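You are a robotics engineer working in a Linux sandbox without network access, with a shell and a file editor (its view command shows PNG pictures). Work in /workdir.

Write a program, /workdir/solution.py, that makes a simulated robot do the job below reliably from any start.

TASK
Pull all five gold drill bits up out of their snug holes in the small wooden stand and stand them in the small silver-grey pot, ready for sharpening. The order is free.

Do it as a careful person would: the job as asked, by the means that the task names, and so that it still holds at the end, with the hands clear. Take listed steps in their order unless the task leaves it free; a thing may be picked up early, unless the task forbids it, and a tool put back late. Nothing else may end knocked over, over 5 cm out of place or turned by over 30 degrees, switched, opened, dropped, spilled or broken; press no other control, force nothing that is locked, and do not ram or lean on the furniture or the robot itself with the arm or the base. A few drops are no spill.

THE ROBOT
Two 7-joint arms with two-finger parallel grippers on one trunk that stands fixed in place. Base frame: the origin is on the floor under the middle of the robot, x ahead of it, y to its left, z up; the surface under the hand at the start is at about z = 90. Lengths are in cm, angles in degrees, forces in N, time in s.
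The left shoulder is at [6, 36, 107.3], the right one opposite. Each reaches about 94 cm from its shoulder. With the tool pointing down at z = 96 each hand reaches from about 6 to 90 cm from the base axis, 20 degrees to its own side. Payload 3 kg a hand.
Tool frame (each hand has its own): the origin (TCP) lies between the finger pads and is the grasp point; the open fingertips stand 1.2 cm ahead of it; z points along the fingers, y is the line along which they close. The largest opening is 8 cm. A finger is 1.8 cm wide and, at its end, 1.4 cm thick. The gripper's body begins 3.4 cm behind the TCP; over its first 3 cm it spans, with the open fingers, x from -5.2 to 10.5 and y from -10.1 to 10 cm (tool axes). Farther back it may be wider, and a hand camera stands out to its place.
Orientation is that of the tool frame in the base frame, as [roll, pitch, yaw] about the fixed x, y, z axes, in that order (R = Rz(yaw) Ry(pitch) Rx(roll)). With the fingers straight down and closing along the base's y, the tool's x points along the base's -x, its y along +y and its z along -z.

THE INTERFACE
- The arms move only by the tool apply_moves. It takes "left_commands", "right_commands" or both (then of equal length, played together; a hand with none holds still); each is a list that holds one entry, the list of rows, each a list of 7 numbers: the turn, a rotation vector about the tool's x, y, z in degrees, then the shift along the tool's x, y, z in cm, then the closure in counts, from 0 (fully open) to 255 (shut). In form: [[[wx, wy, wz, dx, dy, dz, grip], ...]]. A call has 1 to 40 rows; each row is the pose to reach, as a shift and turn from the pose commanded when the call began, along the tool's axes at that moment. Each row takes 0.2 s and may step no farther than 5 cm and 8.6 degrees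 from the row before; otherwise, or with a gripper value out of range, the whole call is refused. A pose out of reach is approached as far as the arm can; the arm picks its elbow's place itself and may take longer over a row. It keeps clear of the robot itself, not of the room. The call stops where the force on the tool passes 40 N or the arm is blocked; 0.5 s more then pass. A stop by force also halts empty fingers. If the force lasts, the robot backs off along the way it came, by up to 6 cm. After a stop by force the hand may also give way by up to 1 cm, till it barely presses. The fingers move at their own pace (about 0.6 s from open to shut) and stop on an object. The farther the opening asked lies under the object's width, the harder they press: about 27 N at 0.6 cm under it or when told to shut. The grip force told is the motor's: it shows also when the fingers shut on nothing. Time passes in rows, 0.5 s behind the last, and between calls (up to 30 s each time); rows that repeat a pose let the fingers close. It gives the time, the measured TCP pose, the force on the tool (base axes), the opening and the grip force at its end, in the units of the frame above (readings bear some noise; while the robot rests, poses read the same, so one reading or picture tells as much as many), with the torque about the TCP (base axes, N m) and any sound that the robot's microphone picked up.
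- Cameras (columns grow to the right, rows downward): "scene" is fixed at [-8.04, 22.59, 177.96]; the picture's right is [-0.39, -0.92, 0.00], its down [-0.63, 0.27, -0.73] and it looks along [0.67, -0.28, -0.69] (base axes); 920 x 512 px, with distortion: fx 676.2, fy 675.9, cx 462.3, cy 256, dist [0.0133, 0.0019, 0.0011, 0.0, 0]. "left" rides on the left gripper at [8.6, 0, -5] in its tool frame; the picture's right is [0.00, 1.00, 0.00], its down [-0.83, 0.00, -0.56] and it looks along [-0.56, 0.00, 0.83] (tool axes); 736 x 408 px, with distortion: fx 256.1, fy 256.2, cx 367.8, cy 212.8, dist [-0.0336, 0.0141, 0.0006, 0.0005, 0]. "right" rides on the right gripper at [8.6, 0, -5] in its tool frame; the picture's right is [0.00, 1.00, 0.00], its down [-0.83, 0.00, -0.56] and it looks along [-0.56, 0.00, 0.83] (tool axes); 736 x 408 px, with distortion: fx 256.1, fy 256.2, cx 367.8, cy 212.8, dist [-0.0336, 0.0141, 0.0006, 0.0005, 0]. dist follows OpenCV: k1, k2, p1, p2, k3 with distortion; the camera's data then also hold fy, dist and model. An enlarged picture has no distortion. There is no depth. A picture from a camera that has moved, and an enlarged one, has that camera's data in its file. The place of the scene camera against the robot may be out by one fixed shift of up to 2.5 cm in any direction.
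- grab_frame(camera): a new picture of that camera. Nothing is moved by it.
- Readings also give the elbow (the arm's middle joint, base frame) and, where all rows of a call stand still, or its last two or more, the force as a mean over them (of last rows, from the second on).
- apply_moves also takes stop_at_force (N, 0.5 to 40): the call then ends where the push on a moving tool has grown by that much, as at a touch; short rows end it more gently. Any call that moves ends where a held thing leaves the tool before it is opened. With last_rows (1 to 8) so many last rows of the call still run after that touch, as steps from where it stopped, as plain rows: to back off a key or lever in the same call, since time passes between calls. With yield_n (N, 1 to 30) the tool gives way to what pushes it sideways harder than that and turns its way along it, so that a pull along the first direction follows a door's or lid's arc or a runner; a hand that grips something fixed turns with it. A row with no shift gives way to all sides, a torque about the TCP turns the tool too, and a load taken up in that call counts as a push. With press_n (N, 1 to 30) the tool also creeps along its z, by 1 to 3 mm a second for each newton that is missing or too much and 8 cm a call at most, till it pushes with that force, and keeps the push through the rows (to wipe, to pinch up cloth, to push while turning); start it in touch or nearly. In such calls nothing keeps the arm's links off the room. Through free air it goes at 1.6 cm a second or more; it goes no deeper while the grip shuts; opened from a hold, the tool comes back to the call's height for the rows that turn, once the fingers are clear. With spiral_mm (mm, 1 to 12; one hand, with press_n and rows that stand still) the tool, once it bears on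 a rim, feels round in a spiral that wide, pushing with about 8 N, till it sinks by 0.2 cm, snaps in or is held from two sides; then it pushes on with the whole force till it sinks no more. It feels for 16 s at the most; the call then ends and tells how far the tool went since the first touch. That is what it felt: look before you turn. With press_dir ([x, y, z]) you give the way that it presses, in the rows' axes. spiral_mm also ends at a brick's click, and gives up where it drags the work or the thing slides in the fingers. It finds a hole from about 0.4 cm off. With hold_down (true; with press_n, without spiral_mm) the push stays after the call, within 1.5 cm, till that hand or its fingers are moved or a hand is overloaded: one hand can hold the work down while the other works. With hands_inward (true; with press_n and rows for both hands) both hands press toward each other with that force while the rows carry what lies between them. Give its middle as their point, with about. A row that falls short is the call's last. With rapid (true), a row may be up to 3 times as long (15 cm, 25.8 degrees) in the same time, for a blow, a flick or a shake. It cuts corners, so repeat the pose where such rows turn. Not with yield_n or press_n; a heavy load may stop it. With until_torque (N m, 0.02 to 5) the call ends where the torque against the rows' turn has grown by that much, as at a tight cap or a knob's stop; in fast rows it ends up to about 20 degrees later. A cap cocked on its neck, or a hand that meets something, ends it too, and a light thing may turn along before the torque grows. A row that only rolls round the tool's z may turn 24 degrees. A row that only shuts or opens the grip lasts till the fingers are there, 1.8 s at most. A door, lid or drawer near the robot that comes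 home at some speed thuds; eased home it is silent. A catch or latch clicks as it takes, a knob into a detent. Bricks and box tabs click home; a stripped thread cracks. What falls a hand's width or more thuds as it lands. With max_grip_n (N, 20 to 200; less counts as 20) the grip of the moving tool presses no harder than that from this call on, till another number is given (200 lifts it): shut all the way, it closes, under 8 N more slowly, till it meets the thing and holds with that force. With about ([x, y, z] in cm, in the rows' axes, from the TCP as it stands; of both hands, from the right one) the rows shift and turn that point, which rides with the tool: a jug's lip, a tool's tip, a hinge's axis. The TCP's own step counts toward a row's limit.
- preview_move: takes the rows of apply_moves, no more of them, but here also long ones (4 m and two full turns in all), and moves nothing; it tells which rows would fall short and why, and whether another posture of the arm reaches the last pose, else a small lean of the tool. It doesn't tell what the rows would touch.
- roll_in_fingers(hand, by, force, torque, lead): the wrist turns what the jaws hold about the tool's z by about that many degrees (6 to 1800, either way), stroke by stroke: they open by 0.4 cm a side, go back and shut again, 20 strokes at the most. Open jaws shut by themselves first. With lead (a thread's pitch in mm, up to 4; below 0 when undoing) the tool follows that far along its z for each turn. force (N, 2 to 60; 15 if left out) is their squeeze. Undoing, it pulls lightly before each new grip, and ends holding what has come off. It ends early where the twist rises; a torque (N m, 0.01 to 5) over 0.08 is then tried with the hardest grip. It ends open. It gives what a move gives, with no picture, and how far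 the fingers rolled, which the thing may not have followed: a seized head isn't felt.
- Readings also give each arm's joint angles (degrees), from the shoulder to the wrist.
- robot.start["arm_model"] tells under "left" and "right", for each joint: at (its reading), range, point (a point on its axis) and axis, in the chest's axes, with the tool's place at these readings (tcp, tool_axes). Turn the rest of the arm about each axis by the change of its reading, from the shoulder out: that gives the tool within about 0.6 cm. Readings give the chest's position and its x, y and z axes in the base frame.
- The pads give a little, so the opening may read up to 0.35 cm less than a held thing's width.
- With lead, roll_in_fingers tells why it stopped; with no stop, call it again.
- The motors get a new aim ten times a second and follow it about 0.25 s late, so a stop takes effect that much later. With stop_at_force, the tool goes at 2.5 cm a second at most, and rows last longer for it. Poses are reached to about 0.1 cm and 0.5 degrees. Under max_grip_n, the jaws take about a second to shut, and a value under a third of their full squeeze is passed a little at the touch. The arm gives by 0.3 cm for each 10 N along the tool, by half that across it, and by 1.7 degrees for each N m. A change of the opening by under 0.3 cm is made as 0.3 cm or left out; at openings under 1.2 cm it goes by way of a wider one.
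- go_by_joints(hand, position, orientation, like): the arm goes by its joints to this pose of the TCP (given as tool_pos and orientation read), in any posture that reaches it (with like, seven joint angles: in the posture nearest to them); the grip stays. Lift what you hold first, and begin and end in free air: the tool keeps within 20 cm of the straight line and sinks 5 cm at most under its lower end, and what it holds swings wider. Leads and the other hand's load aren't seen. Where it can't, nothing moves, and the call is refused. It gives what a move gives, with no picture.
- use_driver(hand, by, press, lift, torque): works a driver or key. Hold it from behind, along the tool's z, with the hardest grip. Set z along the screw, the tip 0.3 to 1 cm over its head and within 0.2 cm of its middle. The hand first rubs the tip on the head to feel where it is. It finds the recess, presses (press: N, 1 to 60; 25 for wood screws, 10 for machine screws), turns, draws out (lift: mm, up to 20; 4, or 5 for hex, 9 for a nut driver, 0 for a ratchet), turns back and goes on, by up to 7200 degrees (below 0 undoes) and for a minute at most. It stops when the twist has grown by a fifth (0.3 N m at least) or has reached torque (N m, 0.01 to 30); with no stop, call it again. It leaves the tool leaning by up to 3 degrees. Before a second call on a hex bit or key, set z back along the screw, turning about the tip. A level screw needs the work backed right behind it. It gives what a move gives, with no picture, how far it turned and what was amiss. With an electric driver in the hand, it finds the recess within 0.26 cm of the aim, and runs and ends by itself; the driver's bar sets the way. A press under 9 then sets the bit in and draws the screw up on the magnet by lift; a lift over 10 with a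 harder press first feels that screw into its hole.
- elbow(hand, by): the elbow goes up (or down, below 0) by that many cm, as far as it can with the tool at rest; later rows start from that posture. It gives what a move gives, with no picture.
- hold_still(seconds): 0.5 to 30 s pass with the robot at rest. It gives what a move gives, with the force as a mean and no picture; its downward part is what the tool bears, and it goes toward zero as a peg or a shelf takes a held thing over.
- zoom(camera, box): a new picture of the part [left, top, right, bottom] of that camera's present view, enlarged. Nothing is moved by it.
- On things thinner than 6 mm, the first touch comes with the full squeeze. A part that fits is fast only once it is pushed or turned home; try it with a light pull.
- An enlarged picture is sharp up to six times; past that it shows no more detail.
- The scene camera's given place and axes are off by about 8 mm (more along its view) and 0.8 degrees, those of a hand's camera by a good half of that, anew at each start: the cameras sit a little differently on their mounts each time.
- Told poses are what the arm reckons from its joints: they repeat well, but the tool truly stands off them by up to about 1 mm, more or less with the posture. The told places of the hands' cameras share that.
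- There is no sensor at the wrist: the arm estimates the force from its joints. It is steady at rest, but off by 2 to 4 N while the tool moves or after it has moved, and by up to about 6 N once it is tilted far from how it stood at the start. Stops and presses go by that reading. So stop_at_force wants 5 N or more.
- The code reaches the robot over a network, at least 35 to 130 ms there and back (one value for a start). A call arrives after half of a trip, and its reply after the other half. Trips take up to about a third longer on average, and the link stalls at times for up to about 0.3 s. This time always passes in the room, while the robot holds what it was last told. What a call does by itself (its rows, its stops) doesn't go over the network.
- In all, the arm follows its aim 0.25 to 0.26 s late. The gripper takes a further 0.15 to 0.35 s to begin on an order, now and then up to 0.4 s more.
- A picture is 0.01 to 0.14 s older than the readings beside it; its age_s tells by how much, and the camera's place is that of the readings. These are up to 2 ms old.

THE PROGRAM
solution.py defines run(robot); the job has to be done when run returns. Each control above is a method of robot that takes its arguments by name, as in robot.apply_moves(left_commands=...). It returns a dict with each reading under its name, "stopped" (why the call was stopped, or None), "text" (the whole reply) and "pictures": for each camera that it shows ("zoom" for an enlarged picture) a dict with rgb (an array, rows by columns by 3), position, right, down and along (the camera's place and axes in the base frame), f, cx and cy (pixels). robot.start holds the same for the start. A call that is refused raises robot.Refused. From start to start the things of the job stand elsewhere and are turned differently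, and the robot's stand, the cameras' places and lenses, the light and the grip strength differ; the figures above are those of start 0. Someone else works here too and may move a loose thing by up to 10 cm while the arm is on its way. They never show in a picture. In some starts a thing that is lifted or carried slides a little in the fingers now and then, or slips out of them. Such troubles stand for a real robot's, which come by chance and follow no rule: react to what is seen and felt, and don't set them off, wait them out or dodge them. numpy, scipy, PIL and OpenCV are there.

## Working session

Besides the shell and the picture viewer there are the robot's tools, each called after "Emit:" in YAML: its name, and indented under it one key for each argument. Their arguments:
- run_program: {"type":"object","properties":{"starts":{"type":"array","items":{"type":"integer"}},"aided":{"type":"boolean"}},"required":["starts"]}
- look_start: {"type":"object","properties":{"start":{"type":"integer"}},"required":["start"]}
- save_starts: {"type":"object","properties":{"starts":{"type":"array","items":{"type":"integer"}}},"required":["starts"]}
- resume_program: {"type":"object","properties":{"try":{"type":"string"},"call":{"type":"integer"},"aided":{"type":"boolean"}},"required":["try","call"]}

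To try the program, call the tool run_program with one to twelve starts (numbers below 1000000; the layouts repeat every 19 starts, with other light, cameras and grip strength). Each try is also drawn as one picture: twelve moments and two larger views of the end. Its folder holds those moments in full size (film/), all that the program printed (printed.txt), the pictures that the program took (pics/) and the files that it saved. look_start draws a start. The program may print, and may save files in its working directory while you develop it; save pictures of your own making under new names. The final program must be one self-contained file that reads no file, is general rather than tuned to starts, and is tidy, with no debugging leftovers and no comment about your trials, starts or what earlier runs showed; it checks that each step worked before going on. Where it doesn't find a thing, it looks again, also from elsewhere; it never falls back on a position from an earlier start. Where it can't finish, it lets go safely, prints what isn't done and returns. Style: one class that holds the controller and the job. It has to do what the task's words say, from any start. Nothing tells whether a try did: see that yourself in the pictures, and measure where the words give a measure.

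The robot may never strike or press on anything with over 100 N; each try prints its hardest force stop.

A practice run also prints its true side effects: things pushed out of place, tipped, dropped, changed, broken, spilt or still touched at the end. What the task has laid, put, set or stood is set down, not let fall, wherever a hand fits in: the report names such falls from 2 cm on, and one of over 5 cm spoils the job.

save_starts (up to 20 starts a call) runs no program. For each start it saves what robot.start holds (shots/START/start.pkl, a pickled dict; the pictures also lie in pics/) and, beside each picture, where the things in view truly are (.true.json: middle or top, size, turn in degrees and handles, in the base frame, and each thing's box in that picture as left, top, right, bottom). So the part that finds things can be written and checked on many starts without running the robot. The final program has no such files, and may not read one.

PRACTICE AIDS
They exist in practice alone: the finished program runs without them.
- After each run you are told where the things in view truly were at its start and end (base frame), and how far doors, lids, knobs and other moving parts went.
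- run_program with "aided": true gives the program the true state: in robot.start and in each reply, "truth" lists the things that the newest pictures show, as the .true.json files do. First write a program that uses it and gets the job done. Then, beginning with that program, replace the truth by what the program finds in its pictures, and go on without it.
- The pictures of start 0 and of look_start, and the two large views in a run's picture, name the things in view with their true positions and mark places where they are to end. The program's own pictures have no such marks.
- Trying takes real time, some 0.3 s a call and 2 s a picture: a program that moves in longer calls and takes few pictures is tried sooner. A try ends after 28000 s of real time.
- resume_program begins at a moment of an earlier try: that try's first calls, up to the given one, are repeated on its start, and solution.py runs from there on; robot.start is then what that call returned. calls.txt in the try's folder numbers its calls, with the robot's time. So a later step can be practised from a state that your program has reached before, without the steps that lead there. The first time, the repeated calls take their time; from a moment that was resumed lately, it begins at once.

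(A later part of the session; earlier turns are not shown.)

```bash
cd /workdir && wc -l parts/*.py && cat parts/p0.py && cat build.sh
```

```text
  156 parts/p0.py
  183 parts/p1.py
  435 parts/p2.py
  226 parts/p3.py
  543 parts/p4.py
 1543 total
"""Pull five drill bits out of their wooden stand and stand them in the small grey pot.

All work is done in the bench frame, which the cameras tie to the screwed-down stand:
x points to the wall, y along the row of posts toward the small bores, z up from the floor.
Lengths are in cm, angles in radians, poses are 4 x 4 matrices.
"""
from contextlib import suppress

import cv2
import numpy as np
from scipy.ndimage import map_coordinates, maximum_filter
from scipy.optimize import least_squares
from scipy.sparse.csgraph import dijkstra
from scipy.spatial.distance import cdist
from scipy.spatial.transform import Rotation

HANDS = ("left", "right")
UP = np.array([0.0, 0.0, 1.0])
BENCH_TOP = 90.0
BIT_COUNT = 5
SHANK = 0.38  # the share of a bit's length, from its foot, that is dark

# The stand: a plank with a row of bored posts.
PLANK = np.array([-2.5, 2.5, -8.0, 14.0, BENCH_TOP, 90.8])
POSTS = np.arange(-6.0, 13.0, 3.0)
BORES = np.linspace(1.0, 0.4, 7)
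POST_RADIUS, POST_TOP = 1.4, 94.8
STAND_MARKS = np.array([[x, y, z] for x in (-1.5, 1.5) for y in (-7, 3, 13) for z in (96, 103)])

# The pot: a thin tapered wall with a bright rim.
RIM_RADIUS, RIM_HEIGHT = 2.9, 98.42
POT_FLOOR, FLOOR_RADIUS, MOUTH_RADIUS = 90.4, 2.2, 2.7

# What is built in round the stand. Boxes are (x0, x1, y0, y1, z0, z1).
FIXED_BOXES = [
    (-52, 19, -130, 130, 60, BENCH_TOP), (19, 40, -130, 130, 60, 200),       # bench, wall
    (-2.5, 19, -16, 130, 149.5, 200), (4, 19, -6, -4, 141, 150),             # shelf
    (-41, -3, -40, -18, 90, 93), (-39, -19, -39, -19, 106, 109),             # drill press
    (-26.5, -24, -38, -20, 109, 111.5), (-19, -6, -33.5, -24.5, 102, 109),
    (-37, -4, -35.5, -22.5, 134.5, 152), (-37.5, 9, -37, -21, 151, 162),
    (-27, -23, -23, -20, 141, 145), (-41, -36, -31, -27, 141, 147),
    (-39, -21, 22, 40, 90, 91), (-37, -23, 24, 38, 91, 100),                 # buffing machine
    (-38, -35, 25, 37, 105, 112), (-40, -37, 30, 32, 93.5, 97),
    (-50, -40, -5, 3, 90, 91), (-12, 2, 26, 40, 90, 94),                     # low things on the bench
    (-38, 19, -130, -38, 90, 200), (-45, -15, -84, -62, 90, 130),            # all that lies behind the drill press
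    tuple(PLANK), (-POST_RADIUS, POST_RADIUS, -7.4, 13.4, 90, POST_TOP)]     # the stand
# Cylinders are (axis, middle, radius, half length).
FIXED_CYLINDERS = [
    (1, (-30, 10, 106), 7.5, 1.25), (1, (-30, 10, 106), 2.6, 1.75),          # buffing machine
    (1, (-30, 31, 106), 0.85, 21), (1, (-30, 31, 106), 6.6, 7.6),
    (1, (-30, 31, 106), 5.3, 9), (1, (-30, 52, 106), 7.5, 1.5),
    (2, (-10.5, -29, 114), 3.1, 21), (2, (2.5, -29, 142), 6.5, 10),          # drill press
    (2, (-30, -29, 127), 6.8, 8), (2, (-47, 11, 92.4), 2.4, 2.4)]
# Rods are (one end, other end, radius).
FIXED_RODS = [((-23, 30, 94), (17, 23.5, 107), 0.8), ((-30, -29, 113), (-30, -29, 120), 0.5)]

# The distance map has cells of 1 cm and holds distances up to FAR.
MAP_ORIGIN, MAP_SHAPE, FAR = np.array([-105, -110, 70]), (131, 201, 115), 13.0

# By about how much a hand's camera may sit off its given place and axes.
MOUNT_SLACK = np.array([0.5, 0.5, 0.5, 0.01, 0.01, 0.01])

# About how far each joint moves the arm's outer parts for each radian.
LEVERS = np.array([60, 60, 45, 45, 22, 25, 14])

HOPELESS = 25.0     # a plan that costs more is not carried out
REGRIP = 15.0       # what it costs to set a bit down and take it anew
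MOST_TRIES = 9      # for each bit
LAST_STRETCH = 1.0  # the part of the way down to a lying bit that is made by feel
MOST_SHORT = 4.4    # a bit is never let go with its foot higher over the pot's floor


def unit(v):
    return v / np.maximum(np.linalg.norm(v, axis=-1, keepdims=True), 1e-9)


def circle(count):
    angle = np.arange(count) * 2 * np.pi / count
    return np.stack([np.cos(angle), np.sin(angle), 0 * angle], 1)


def pose_of(axes, position):
    pose = np.zeros(np.broadcast_shapes(np.shape(axes)[:-2], np.shape(position)[:-1]) + (4, 4))
    pose[..., :3, :3], pose[..., :3, 3], pose[..., 3, 3] = axes, position, 1
    return pose


def turn(vector):
    return Rotation.from_rotvec(vector).as_matrix()


def apply(pose, points):
    """Points (k, 3) carried by one pose, or by each of a stack of poses."""
    return np.asarray(points, float) @ np.swapaxes(pose[..., :3, :3], -1, -2) + pose[..., None, :3, 3]


def shifted(pose, by):
    return pose_of(pose[..., :3, :3], pose[..., :3, 3] + by)


def rod_frame(foot, axis, side):
    """A frame at a rod's foot with z along the rod and y toward the given side."""
    across = unit(np.cross(side, axis))
    return pose_of(np.stack(np.broadcast_arrays(across, np.cross(axis, across), axis), -1), foot)


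def rod_distance(points, start, end):
    along = end - start
    share = np.clip(((points - start) * along).sum(-1) / (along * along).sum(-1), 0, 1)
    return np.linalg.norm(points - start - share[..., None] * along, axis=-1)


def sample(image, pixels, outside=0.0):
    return map_coordinates(image, [pixels[..., 1], pixels[..., 0]], order=1, cval=outside)


def peaks(score, spacing, count):
    """Indices of the highest local maxima of an array."""
    found = np.argwhere(score == maximum_filter(score, spacing))
    return found[np.argsort(-score[tuple(found.T)])[:count]]


def bit_length(diameter):
    return 5.5 + 8 * diameter


class Trouble(Exception):
    """A step did not work out."""


class Refusal(Trouble):
    """The robot did not take a call."""


class Slip(Trouble):
    """The held bit has left the fingers."""


class BitMover:
    """The controller and the job."""

    def __init__(self, robot):
        self.robot = robot
        self.reading = dict(robot.start)
        self.random = np.random.default_rng(1)
        self.bench_place, self.to_bench = np.zeros(4), np.eye(4)
        self.mounts = {name: np.zeros(6) for name in HANDS + ("scene",)}
        self.first_views = {name: self.make_view(name, picture) for name, picture in robot.start["pictures"].items()}
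        self.arms = {hand: self.make_arm(hand) for hand in HANDS}
        self.hand = HANDS[0]
        self.grip = {hand: 0 for hand in HANDS}
        self.bits = []
        self.held = None
        self.pot = None
        self.fixed_map = self.room_map = self.map = self.make_fixed_map()

cd /workdir; cat parts/p*.py > solution.py; if [ "$1" != final ]; then cat devtail.py >> solution.py; fi; python -m py_compile solution.py
if [ "$1" = test ]; then cat devtest.py >> solution.py; fi
```

```bash
cd /workdir && cat parts/p4.py
```

```text
    # ---------------------------------------------------------------- surveying

    def bits_in(self, *places):
        return [bit for bit in self.bits if bit["where"] in places]

    def leaning(self):
        return [bit for bit in self.bits_in("pot") if unit(bit["ends"][1] - bit["ends"][0])[2] < 0.99]

    @staticmethod
    def seat_of(post):
        """Foot and tip of a bit that stands in that post."""
        return np.array([0, POSTS[post], PLANK[5]]) + np.outer([0, bit_length(BORES[post])], UP)

    def sight_stand(self):
        """Find the stand roughly, turning the hands on the spot if the first pictures don't show it."""
        if self.spot_stand(self.first_views.values()):
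            return
        for roll in (-1.2, 1.2, -2.4, 2.4):
            for self.hand in HANDS:
                home = self.tool()
                self.glide(home @ pose_of(turn(roll * UP), -4 * UP), stop_at_force=8)
                views = [self.snap(), self.snap("scene")]
                self.glide(home)
                if self.spot_stand(views):
                    return
        raise Trouble("the stand is not to be seen")

    def measure_stand(self, views=()):
        """Fit the bench frame and the camera's mount to close views of the stand from several sides."""
        views = list(views)
        for _ in range(7):
            self.map_robot()
            views.append(self.look_at(STAND_MARKS, (17, 27), views))
            agreeing = self.refit_stand(views)
            self.trace("stand", self.bench_place, self.mounts[self.hand], agreeing)
            if sum(count >= 45 for count in agreeing) >= 4 and (abs(self.mounts[self.hand]) < 4 * MOUNT_SLACK).all():
                self.map_robot()
                return views
        raise Trouble("the stand could not be measured")

    def filled_posts(self):
        """The posts over which gold shows, seen twice from across the row."""
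        views = [self.look_at(STAND_MARKS, (20, 30), side=np.array([-0.6, y, 0.78])) for y in (-0.2, 0.2)]
        scores = np.mean([self.post_scores(view) for view in views], 0)
        self.trace("posts", scores)
        return [post for post in range(len(POSTS)) if scores[post] > 0.5]

    def survey(self):
        """Tie the bench frame to the stand, pick the working arm, and find the bits and the pot."""
        self.sight_stand()
        self.hand = min(HANDS, key=lambda hand: np.linalg.norm(self.shoulder(hand)[:2]))
        self.map_robot()
        self.set_opening(3.0)
        views = []
        while not (views and self.spot_stand(views[-1:])):
            if len(views) == 3:
                raise Trouble("the stand is not to be seen from near")
            views.append(self.look_at(STAND_MARKS, (26, 36), views, margin=5.0))
        views = self.measure_stand(views[-1:])
        scores = np.max([self.post_scores(view) for view in views], 0) + np.mean([self.post_scores(view) for view in views], 0)
        self.trace("posts", scores)
        self.bits = [dict(diameter=BORES[post], length=bit_length(BORES[post]), post=post, where="stand", ends=self.seat_of(post),
                          tries=0, failed_holds=[]) for post in sorted(np.argsort(-scores)[:BIT_COUNT])[::-1]]
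        self.park_other_arm()
        self.find_pot(views)

    def park_other_arm(self):
        """Draw the resting arm back, if it hangs near the stretch of bench that the working arm needs."""
        worker, shoulder = self.hand, self.shoulder(self.hand)

        def nearness(tools):
            return np.min([rod_distance(tools[..., :3, 3], shoulder + 15 * UP, np.array([x, y, 125]))
                           for x, y in ((0, 0), (-30, 15), (-30, -12))], 0)

        def strokes(choices):
            reach, height = np.clip(choices[:, 1:2], 25, 50), np.clip(choices[:, 2:3], 15, 30)
            outward = turn(choices[:, :1] * UP) @ self.to_bench[:3, :3]
            tools = pose_of(turn(choices[:, 3:] * UP) @ np.diag([-1, 1, -1]),
                            self.shoulder(self.hand) + reach * outward[:, :, 0] + height * UP)
            return tools, tools, 0.15 * np.maximum(45 - nearness(tools), 0) + 9 * np.maximum(abs(choices[:, 0]) - 1.1, 0)

        self.trace("idle", nearness(self.tool(self.other_hand())))
        if nearness(self.tool(self.other_hand())) < 32:
            self.hand = self.other_hand()
            self.map_robot()
            choices = self.random.uniform([-1.1, 25, 15, -np.pi], [1.1, 50, 30, np.pi], (1500, 4))
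            plan = self.choose(strokes, choices, np.array([0.1, 3, 3, 0.2]), self.tool_balls(), margin=6.0)
            self.trace("park", plan["cost"], plan["choice"], nearness(plan["top"]))
            if plan["cost"] < HOPELESS:
                with suppress(Trouble):
                    self.travel(plan["posture"], 6.0)
            self.hand = worker
        self.map_robot()

    def search(self, guesses, guesses_in, confirm, origin):
        """Look closely at the best guesses, and while there are none over more of the bench, from the origin outward.

        guesses_in gives (score, points) pairs for a view; confirm looks at such points and tells if the thing is there.
        """
        unseen = np.mgrid[-50:17:4, -28:41:4, origin[2]:origin[2] + 0.5].reshape(3, -1).T
        unseen = unseen[np.min([self.distance(unseen * [1, 1, 0] + z * UP, self.room_map) for z in (97, 108, 125)], 0) > 1.5]
        tried = []
        for _ in range(16):
            guesses = [(score, points) for score, points in guesses
                       if all(np.linalg.norm(points.mean(0) - place) > 3 for place in tried)]
            try:
                if guesses:
                    points = max(guesses, key=lambda guess: guess[0])[1]
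                    tried.append(points.mean(0))
                    if confirm(points):
                        return True
                elif len(unseen):
                    away = np.linalg.norm(unseen - unseen[np.linalg.norm(unseen - origin, axis=1).argmin()], axis=1)
                    patch, unseen = unseen[away < 15], unseen[away > 5]
                    view = self.look_at(patch, (22, 36))
                    guesses = guesses_in(view)
                    near = np.linalg.norm(unseen - self.camera_pose(view)[:3, 3], axis=1) < 48
                    unseen = unseen[~(near & view["sees"](unseen))]
            except Slip:
                raise
            except Trouble as trouble:
                self.recover(trouble)
        return False

    def set_pot(self, middle):
        for bit in self.bits_in("pot"):
            bit["ends"] = bit["ends"] + np.r_[middle - self.pot, 0]
        self.pot = middle
        self.map_things()

    def find_pot(self, views):
        """Find the pot, in these views or in new ones, and measure its place in two close views."""
        def guesses_in(view):
            return [(score, self.rim(middle)) for score, middle in self.pot_guesses(view)
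                    if score > 0.45 and self.distance(np.r_[middle, 97][None], self.room_map)[0] > 1.5]

        def confirm(rim):
            view = self.look_at(rim, (22, 32))
            middle = self.pot_in(view, rim.mean(0)[:2])
            if middle is None:
                return False
            other = self.look_at(self.rim(middle), (18, 26), [view])
            middle = self.fit_pot([view, other], middle)[0]
            matches = [self.rim_match(one, middle)[1] for one in (view, other)]
            self.trace("confirm", middle, matches)
            found = sum(matches) > (1.2 if known and np.linalg.norm(middle - self.pot) < 0.8 else 1.65)
            if found:
                self.set_pot(middle)
            return found

        known = self.pot is not None
        guesses = [guess for view in (*views, self.snap("scene")) for guess in guesses_in(view)]
        guesses += [(0.65, self.rim(self.pot))] if known else []
        if not self.search(guesses, guesses_in, confirm, np.r_[self.pot if known else (-20, 0), RIM_HEIGHT]):
            raise Trouble("the pot is not to be seen")

    def pot_stayed(self, view):
        """Check the pot's place against a view; if it is not there, find it anew."""
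        middle = self.pot_in(view, self.pot)
        if middle is not None and np.linalg.norm(middle - self.pot) < 0.8:
            return True
        self.find_pot([view])
        return False

    def inspect_pot(self):
        """See from several sides where the pot is and how the bits stand in it. Returns the bits that do not show."""
        views, missing = [], self.bits_in("pot")
        for _ in range(4):
            if not missing:
                break
            marks = self.rim(self.pot) + np.outer(np.arange(12) % 2, 3 * UP)
            views.append(self.look_at(marks, (15, 23), views))
            if not self.pot_stayed(views[-1]):
                views = []
            elif len(views) > 1:
                self.set_pot(self.fit_pot(views, self.pot)[0])
                missing = self.fit_potted(views)
                self.map_things()
        return missing

    def find_bit(self, bit):
        """See where a bit has got to: back into its hole, onto the bench, or into the pot."""
        def confirm(streak):
            views = [self.look_at(streak, (17, 25))]
            guesses = [guess for _, guess in self.streak_guesses(views[0], bit) if cdist(guess, streak).min() < 9]
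            if not guesses:
                return False
            rays = self.camera_pose(views[0])[:3, 3] - guesses[0]
            marks = np.vstack([guesses[0] + height * rays / rays[:, 2:] for height in (0, 0, 4, 8)])
            for _ in range(2):
                views.append(self.look_at(marks, (16, 24), views))
            ends, match = self.fit_loose(views, bit, guesses[0])
            if match > 0.42:
                bit.update(where="bench", ends=ends)
            return match > 0.42

        place = bit["last_seen"]
        bit["ends"] = None
        self.map_things()
        if np.linalg.norm((place - self.seat_of(bit["post"])[0])[:2]) < 2 and bit["post"] in self.filled_posts():
            bit.update(where="stand", ends=self.seat_of(bit["post"]))
        elif not (np.linalg.norm(place[:2] - self.pot) < 7 and self.is_in_pot(bit)):
            if not self.search([], lambda view: self.streak_guesses(view, bit), confirm, np.r_[place[:2], BENCH_TOP + 1]):
                bit["tries"] += 3
                raise Trouble("a dropped bit is not to be seen")
        self.map_things()

    def is_in_pot(self, bit):
        bit.update(where="pot", ends=np.r_[self.pot, POT_FLOOR] + np.outer([0, bit["length"]], UP))
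        if self.inspect_pot():
            bit.update(where="lost", ends=None)
        return bit["where"] == "pot"

    # ---------------------------------------------------------------- planning for a bit

    @staticmethod
    def tools_for(in_hand, feet, axes, rolls):
        """Tool poses that put a bit, with foot and tip at in_hand in the tool frame, on those feet and along those axes."""
        sides = np.stack([np.cos(rolls), np.sin(rolls), 0 * rolls], 1)
        return rod_frame(feet, axes, sides) @ np.linalg.inv(rod_frame(in_hand[0], unit(in_hand[1] - in_hand[0]), [0, 1, 0]))

    @staticmethod
    def holds_for(bit):
        """Ways to hold the bit, near its tip and plainest first: (cost, foot and tip in the tool frame)."""
        def hold(slant, depth):
            return np.outer([depth - bit["length"], depth], [np.sin(slant), 0, -np.cos(slant)])

        if bit["where"] == "stand":
            return [(0.8 * abs(slant) + 1.0 * bool(slant), hold(slant, min(0.9, bit["length"] - 9.7)))
                    for slant in np.radians([0, 25, -25, 45, -45, 65, 85])]
        tilt = np.arccos(unit(bit["ends"][1] - bit["ends"][0])[2])
        ways = [(0, 0, 1.3), (1, 0, 2.6), (3, 0.25, 1.5), (3, -0.25, 1.5), (3, 0, 4.2)]
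        ways += [(8, 0, bit["length"] - rest) for rest in (5.8, 3.5, 1.2)]
        return [(cost, hold(sign * (tilt - less), depth) + [0, 0, (1.2 - bit["diameter"] / 2 + 0.9 * abs(less)) * np.sin(tilt)])
                for cost, less, depth in ways for sign in (1, -1) if depth * np.cos(tilt - less) < 2.8]

    def plan_grasp(self, bit, in_hand, near=None):
        """The hand's way straight down to the bit; a bit on the bench is planned for with the last stretch left out."""
        loose, balls = bit["where"] == "bench", self.hand_balls(bit["diameter"] + 1.3)
        foot, tip = bit["ends"] + LAST_STRETCH * UP * loose

        def strokes(choices):
            ends = self.tools_for(in_hand, foot, unit(tip - foot), choices[:, 0])
            cost = 0.3 * abs(ends[:, 1, 1]) + 50 * (ends[:, 2, 2] > 0.1)
            if loose:
                cost += 40 * np.maximum(0.7 - self.ball_room(ends, balls), 0)
                cost += 200 * np.maximum(abs(ends[:, 2, 1]) - 0.04, 0) * (tip[2] < BENCH_TOP + 4)
            return shifted(ends, 7.5 * UP), ends, cost

        self.map_things(without=[bit])
        plan = self.choose(strokes, self.random.uniform(-np.pi, np.pi, (300, 1)), np.array([0.15]), balls, near)
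        self.map_things()
        return plan

    def plan_standing(self, bit, in_hand, near=None, blocked=()):
        """How to stand a bit, held as given, in the pot: upright by the wall and right down, if the room allows.

        The free parameters are the foot's place, the lean, the hand's roll and how far short of the floor it stops.
        """
        radius, length, others = bit["diameter"] / 2, bit["length"], self.bits_in("pot")
        entry = max([RIM_HEIGHT] + [other["ends"][:, 2].max() for other in others]) + 2.5
        on_rim = sum(abs(place[2] - RIM_HEIGHT) < 0.9 for place in blocked)
        balls = self.hand_balls(bit["diameter"] + 0.7)

        def within(offsets, limit):
            return offsets * np.minimum(1, limit / np.linalg.norm(offsets, axis=1, keepdims=True).clip(1e-6))

        def strokes(choices):
            foot = within(choices[:, :2], FLOOR_RADIUS - radius - 0.25)
            lean = choices[:, 2:4] * (np.linalg.norm(choices[:, 2:4], axis=1, keepdims=True) > 0.7)
            mouth = within(foot + lean, MOUTH_RADIUS - radius - 0.35 - 0.7 * min(on_rim, 2))
            axes = unit(np.c_[mouth - foot, np.full(len(foot), RIM_HEIGHT - POT_FLOOR)])
            feet, short = np.c_[self.pot + foot, np.full(len(foot), POT_FLOOR)], np.clip(choices[:, 5], 0, MOST_SHORT - 0.4)
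            seated = self.tools_for(in_hand, feet, axes, choices[:, 4])
            tops, ends = shifted(seated, axes * (entry - POT_FLOOR) / axes[:, 2:]), shifted(seated, axes * short[:, None])
            line = feet[:, None] + (short[:, None] + np.linspace(0, length + 2, 40))[..., None] * axes[:, None]
            cost = 1.2 * lean.any(1) + 0.1 * np.linalg.norm(lean, axis=1) + 0.4 * (short > 0) + 0.8 * short + 4 * (short > 1.6)
            cost += 0.6 * (FLOOR_RADIUS - radius - 0.25 - np.linalg.norm(foot, axis=1))
            offsets = apply(ends, balls[:, :3]) - np.r_[self.pot, RIM_HEIGHT]
            gap = self.overshoot(np.stack([np.linalg.norm(offsets[..., :2], axis=-1) - RIM_RADIUS, offsets[..., 2]], -1))
            cost += 15 * np.maximum(0.3 - (gap - balls[:, 3]).min(1), 0)
            for other in others:
                gap = rod_distance(line, *other["ends"]).min(1) - radius - other["diameter"] / 2
                cost += 6 * np.maximum(0.45 - gap, 0)
                top = apply(np.linalg.inv(ends), np.linspace(other["ends"].mean(0), other["ends"][1], 12))
                gap = self.overshoot(abs(top + 1.2 * UP) - [0.95, radius + 1.9, 2.4]).min(1) - other["diameter"] / 2
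                cost += 2 * np.clip(0.45 - gap, 0, 1)
                apart = np.arctan2(*foot.T) - np.arctan2(*(other["ends"][0, :2] - self.pot))
                cost += 0.5 * (1 - np.cos(BIT_COUNT * apart)) / len(others) * (len(others) < BIT_COUNT - 1)
            reach = feet[:, None] + np.linspace(8, length + entry - POT_FLOOR, 14)[:, None] * axes[:, None]
            cost += self.crowding(self.distance(reach, self.room_map).min(1) - radius, 1.5)
            for place in blocked:
                cost += 2 * np.maximum(1.2 - np.linalg.norm(line - place, axis=-1).min(1), 0)
            return tops, ends, cost

        choices = self.random.uniform([-2, -2, -4, -4, -np.pi, -4], [2, 2, 4, 4, np.pi, 4], (2400, 6))
        choices[::2, 2:4] = 0
        choices[:1600, 5] = -0.5
        return self.choose(strokes, choices, np.array([0.3, 0.3, 0.4, 0.4, 0.15, 0.4]), balls, near)

    def plan_transfer(self, bit):
        """A way to hold the bit that suits both its place and the pot, with the stroke that takes it."""
        least, best = np.inf, None
        for cost, in_hand in self.holds_for(bit):
            if least < 3.0 + cost:
                break
            grasp = self.plan_grasp(bit, in_hand)
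            cost += 6 * sum(np.linalg.norm(in_hand - failed) < 0.5 for failed in bit["failed_holds"])
            if grasp["cost"] > HOPELESS or least < 1.0 + cost + grasp["cost"]:
                continue
            standing = self.plan_standing(bit, in_hand, grasp["posture"])
            if standing["cost"] < HOPELESS:
                again = self.plan_grasp(bit, in_hand, standing["posture"])
                grasp = again if again["cost"] < HOPELESS else grasp
            elif bit["where"] == "stand":
                continue
            self.trace("plan", in_hand[0], grasp["cost"], standing["cost"], standing["choice"])
            cost += grasp["cost"] + min(standing["cost"], REGRIP if bit["where"] == "bench" else np.inf)
            if cost < least:
                least, best = cost, (in_hand, grasp)
        if not best:
            raise Trouble("the hand finds no room to take a bit to the pot")
        return best

    # ---------------------------------------------------------------- the steps of the job

    def take(self, bit):
        """Grip the bit near its tip and lift it straight up."""
        in_hand, plan = self.plan_transfer(bit)
        lying = bit["where"] == "bench"
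        end = shifted(plan["end"], -(LAST_STRETCH + 0.2) * UP * lying)
        self.set_opening(bit["diameter"] + 1.3)
        self.travel(plan["posture"])
        if not self.glide(plan["end"], stop_at_force=10) and lying:
            self.glide(end, 0.2, stop_at_force=7)
        arrived = np.linalg.norm((self.tool() - end)[:3, 3]) < 0.8
        if arrived:
            self.set_opening(0)
        self.trace("grip", arrived, self.opening(), self.reading[self.hand + "_force"], self.tool()[:3, 3])
        if not (arrived and self.holds(bit)):
            self.set_opening(bit["diameter"] + 1.3)
            self.glide(plan["top"])
            if lying:
                bit["failed_holds"].append(in_hand)
            else:
                self.measure_stand()
            bit.update(where="lost", last_seen=bit["ends"].mean(0))
            raise Trouble("the fingers did not get the bit")
        if lying:
            in_hand = apply(np.linalg.inv(self.tool()), bit["ends"]) * [1, 0, 1]
        bit.update(where="hand", taken_from=bit["where"], in_hand=in_hand, ends=None, gripped_at=self.opening())
        self.held = bit
        self.map_things()
        if self.glide(plan["top"], 0.8):
            self.let_go(plan["top"])
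            raise Trouble("the bit did not come up")

    def height_in_pot(self, bit):
        return apply(self.tool(), bit["in_hand"])[0, 2] - POT_FLOOR

    def lower(self, bit, top, end, wary):
        """Lower the bit into the pot till it touches, if wary stage by stage; back off if the pot is not in its place."""
        up = unit((top - end)[:3, 3])
        safe = top
        for height in (3.8, 2.5, 1.2, 0) if wary else (0,):
            goal = shifted(end, height * up)
            touched = self.glide(goal, 0.5, stop_at_force=7)
            view = self.snap()
            if self.shows_rim(view, self.pot):
                middle = self.pot_in(view, self.pot)
                if middle is None or np.linalg.norm(middle - self.pot) > 0.9:
                    self.trace("pushed", self.height_in_pot(bit))
                    self.glide(safe, 0.7)
                    return
            self.trace("down", bool(touched), self.height_in_pot(bit), self.reading[self.hand + "_force"])
            if touched:
                return
            safe = goal

    def let_go(self, top):
        """Open the fingers a little and draw them off along the bit."""
        bit, ends = self.held, apply(self.tool(), self.held["in_hand"])
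        bit.update(where="lost", last_seen=ends.mean(0))
        if np.linalg.norm(ends[0, :2] - self.pot) < MOUTH_RADIUS and ends[0, 2] < RIM_HEIGHT:
            bit.update(where="pot", ends=ends - (ends[0, 2] - POT_FLOOR) * UP)
        self.set_opening(bit["diameter"] + 0.7)
        self.glide(top, 0.8)
        self.map_things()

    def stand_in_pot(self, bit):
        """Carry the held bit over the pot, lower it in and let go, trying other spots while it catches on something."""
        blocked = []
        for _ in range(8):
            plan = self.plan_standing(bit, bit["in_hand"], blocked=blocked)
            self.trace("standing", plan["cost"], plan["choice"])
            if plan["cost"] > (HOPELESS if bit["taken_from"] == "stand" else REGRIP):
                break
            camera = dict(camera=self.hand, pose=np.linalg.inv(self.to_bench) @ plan["top"] @ self.arms[self.hand]["camera"],
                          sees=lambda points: self.in_sight(plan["top"][None], points, self.tool_balls())[0])
            if self.shows_rim(camera, self.pot):
                self.travel(plan["posture"])
                view = self.snap()
            else:
                view = self.look_at(self.rim(self.pot), (16, 28))
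            before = self.pot
            if not self.pot_stayed(view) and np.linalg.norm(self.pot - before) > 0.5:
                self.inspect_pot()
                continue
            self.travel(plan["posture"])
            self.glide(plan["top"])
            self.lower(bit, plan["top"], plan["end"], wary=bool(blocked or self.leaning()))
            planned = apply(plan["end"], bit["in_hand"])[0, 2] - POT_FLOOR
            if self.height_in_pot(bit) < min(max(planned + 0.6, 1.7 + len(blocked)), MOST_SHORT):
                return self.let_go(plan["top"])
            blocked.append(apply(self.tool(), bit["in_hand"])[0])
            self.glide(plan["top"], 0.7)
            self.inspect_pot()
        self.put_down(bit)
        raise Trouble("a bit could not be stood in the pot")

    def put_down(self, bit):
        """Free the hand of a bit so that it can be taken anew: in its hole if the hold allows, else on the bench."""
        plan = self.plan_grasp(dict(bit, ends=self.seat_of(bit["post"]) + 4.2 * UP), bit["in_hand"])
        if plan["cost"] < HOPELESS and np.linalg.norm(bit["in_hand"][0]) > 7:
            self.put_back(bit, plan)
        else:
            self.lay_aside(bit)

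    def lay_aside(self, bit):
        """Lay a bit that is held crosswise on a clear part of the bench."""
        def strokes(choices):
            axes = turn(choices[:, 2:3] * UP)[:, :, 0]
            middles = np.c_[choices[:, :2], np.full(len(choices), BENCH_TOP + bit["diameter"] / 2 + LAST_STRETCH)]
            ends = self.tools_for(bit["in_hand"], middles - axes * bit["length"] / 2, axes, choices[:, 2] + choices[:, 3])
            around = middles[:, None] + np.vstack([r * circle(16) + 2 * UP for r in (0, 4, 8, 12)])
            cost = 20 * np.maximum(3 - self.distance(around), 0).mean(1) + 50 * (ends[:, 2, 2] > -0.9)
            at_tip = shifted(ends, axes * np.linalg.norm(bit["in_hand"][1]))
            cost += 2 * np.maximum(4 - self.ball_room(at_tip, self.hand_balls(2)[12:]), 0)
            return shifted(ends, 7.5 * UP), ends, cost + 5 * np.maximum(-40 - choices[:, 0], 0)

        choices = self.random.uniform([-40, -20, -np.pi, -np.pi], [10, 35, np.pi, np.pi], (2000, 4))
        plan = self.choose(strokes, choices, np.array([2, 2, 0.2, 0]), self.tool_balls())
        self.trace("aside", plan["cost"], plan["choice"])
        if plan["cost"] > HOPELESS:
            raise Trouble("the hand finds no room to lay a bit down")
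        self.travel(plan["posture"])
        self.glide(plan["end"], stop_at_force=10)
        self.glide(shifted(plan["end"], -(LAST_STRETCH + 0.2) * UP), 0.2, stop_at_force=7)
        self.let_go(plan["top"])

    def put_back(self, bit, plan):
        """Return the held bit to its hole, feeling for the bore."""
        self.travel(plan["posture"])
        self.glide(plan["end"], stop_at_force=7)
        self.play(np.zeros((3, 6)), press_n=6, spiral_mm=5, press_dir=(-self.tool()[2, :3]).tolist())
        self.trace("back", self.tool()[:3, 3] - plan["end"][:3, 3])
        if self.tool()[2, 3] < plan["end"][2, 3] - 0.4:
            self.glide(shifted(self.tool(), (PLANK[5] - POT_FLOOR - self.height_in_pot(bit)) * UP), 0.5, stop_at_force=7)
        self.let_go(shifted(self.tool(), 7 * UP))

    def recover(self, trouble):
        """Get the hand clear after a step that went wrong."""
        print("Trouble:", trouble)
        balls, here = self.tool_balls(), self.tool()
        goals = shifted(here, 3 * unit(np.vstack([UP, -here[:3, 2], circle(8) + UP])))
        with suppress(Trouble):
            self.glide(goals[self.ball_room(goals, balls).argmax()], 0.8)

    def give_up(self):
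        """Get rid of a held bit: back into its hole, else straight down onto what is under it."""
        for _ in range(2):
            with suppress(Trouble):
                if self.held:
                    self.put_down(self.held)
        with suppress(Trouble):
            if self.held:
                here = self.tool()
                self.glide(shifted(here, (BENCH_TOP - POT_FLOOR - self.height_in_pot(self.held)) * UP), 1.0, stop_at_force=7)
                self.let_go(here)

    def advance(self, bit):
        """Take a bit from wherever it is into the pot, and check that it shows there."""
        if bit["where"] == "lost":
            self.find_bit(bit)
        if bit["where"] in ("stand", "bench"):
            self.take(bit)
        if bit["where"] == "hand":
            self.stand_in_pot(bit)
            if self.inspect_pot():
                bit.update(where="lost", last_seen=np.r_[self.pot, RIM_HEIGHT])

    def to_do(self):
        bits = self.bits_in("hand") + self.bits_in("lost", "bench") + self.bits_in("stand")
        return [bit for bit in bits if bit["tries"] < MOST_TRIES]

    def move_bits(self):
        while self.to_do():
            bit = self.to_do()[0]
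            bit["tries"] += 1
            try:
                self.advance(bit)
            except Trouble as trouble:
                self.recover(trouble)
            if bit["tries"] >= MOST_TRIES:
                self.give_up()

    def check_result(self):
        """Look at the stand and the pot once more, and put what is amiss back on the list."""
        filled = self.filled_posts()
        for bit in self.bits:
            if bit["post"] in filled:
                bit.update(where="stand", ends=self.seat_of(bit["post"]))
        self.map_things()
        if not self.pot_stayed(self.look_at(self.rim(self.pot), (32, 42), margin=6.0)):
            for bit in self.inspect_pot():
                bit.update(where="lost", last_seen=np.r_[self.pot, RIM_HEIGHT])
            raise Trouble("the pot was not where it had been")

    def report(self):
        if not self.bits:
            print("Not done: the stand with the bits was not found, and nothing was moved.")
        for bit in self.bits_in("stand", "hand", "bench", "lost"):
            place = "was not found again" if bit["where"] == "lost" else f"is left where it is ({bit['where']})"
            print(f"Not done: the {10 * bit['diameter']:.0f} mm bit {place}.")
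        if len(self.bits_in("pot")) == BIT_COUNT:
            print("Done: all five bits stand in the pot.")

    def run(self):
        for _ in range(4):
            try:
                if self.pot is None:
                    self.survey()
                self.move_bits()
                self.check_result()
                if not self.to_do():
                    break
            except Trouble as trouble:
                self.recover(trouble)
        self.report()


def run(robot):
    BitMover(robot).run()
```

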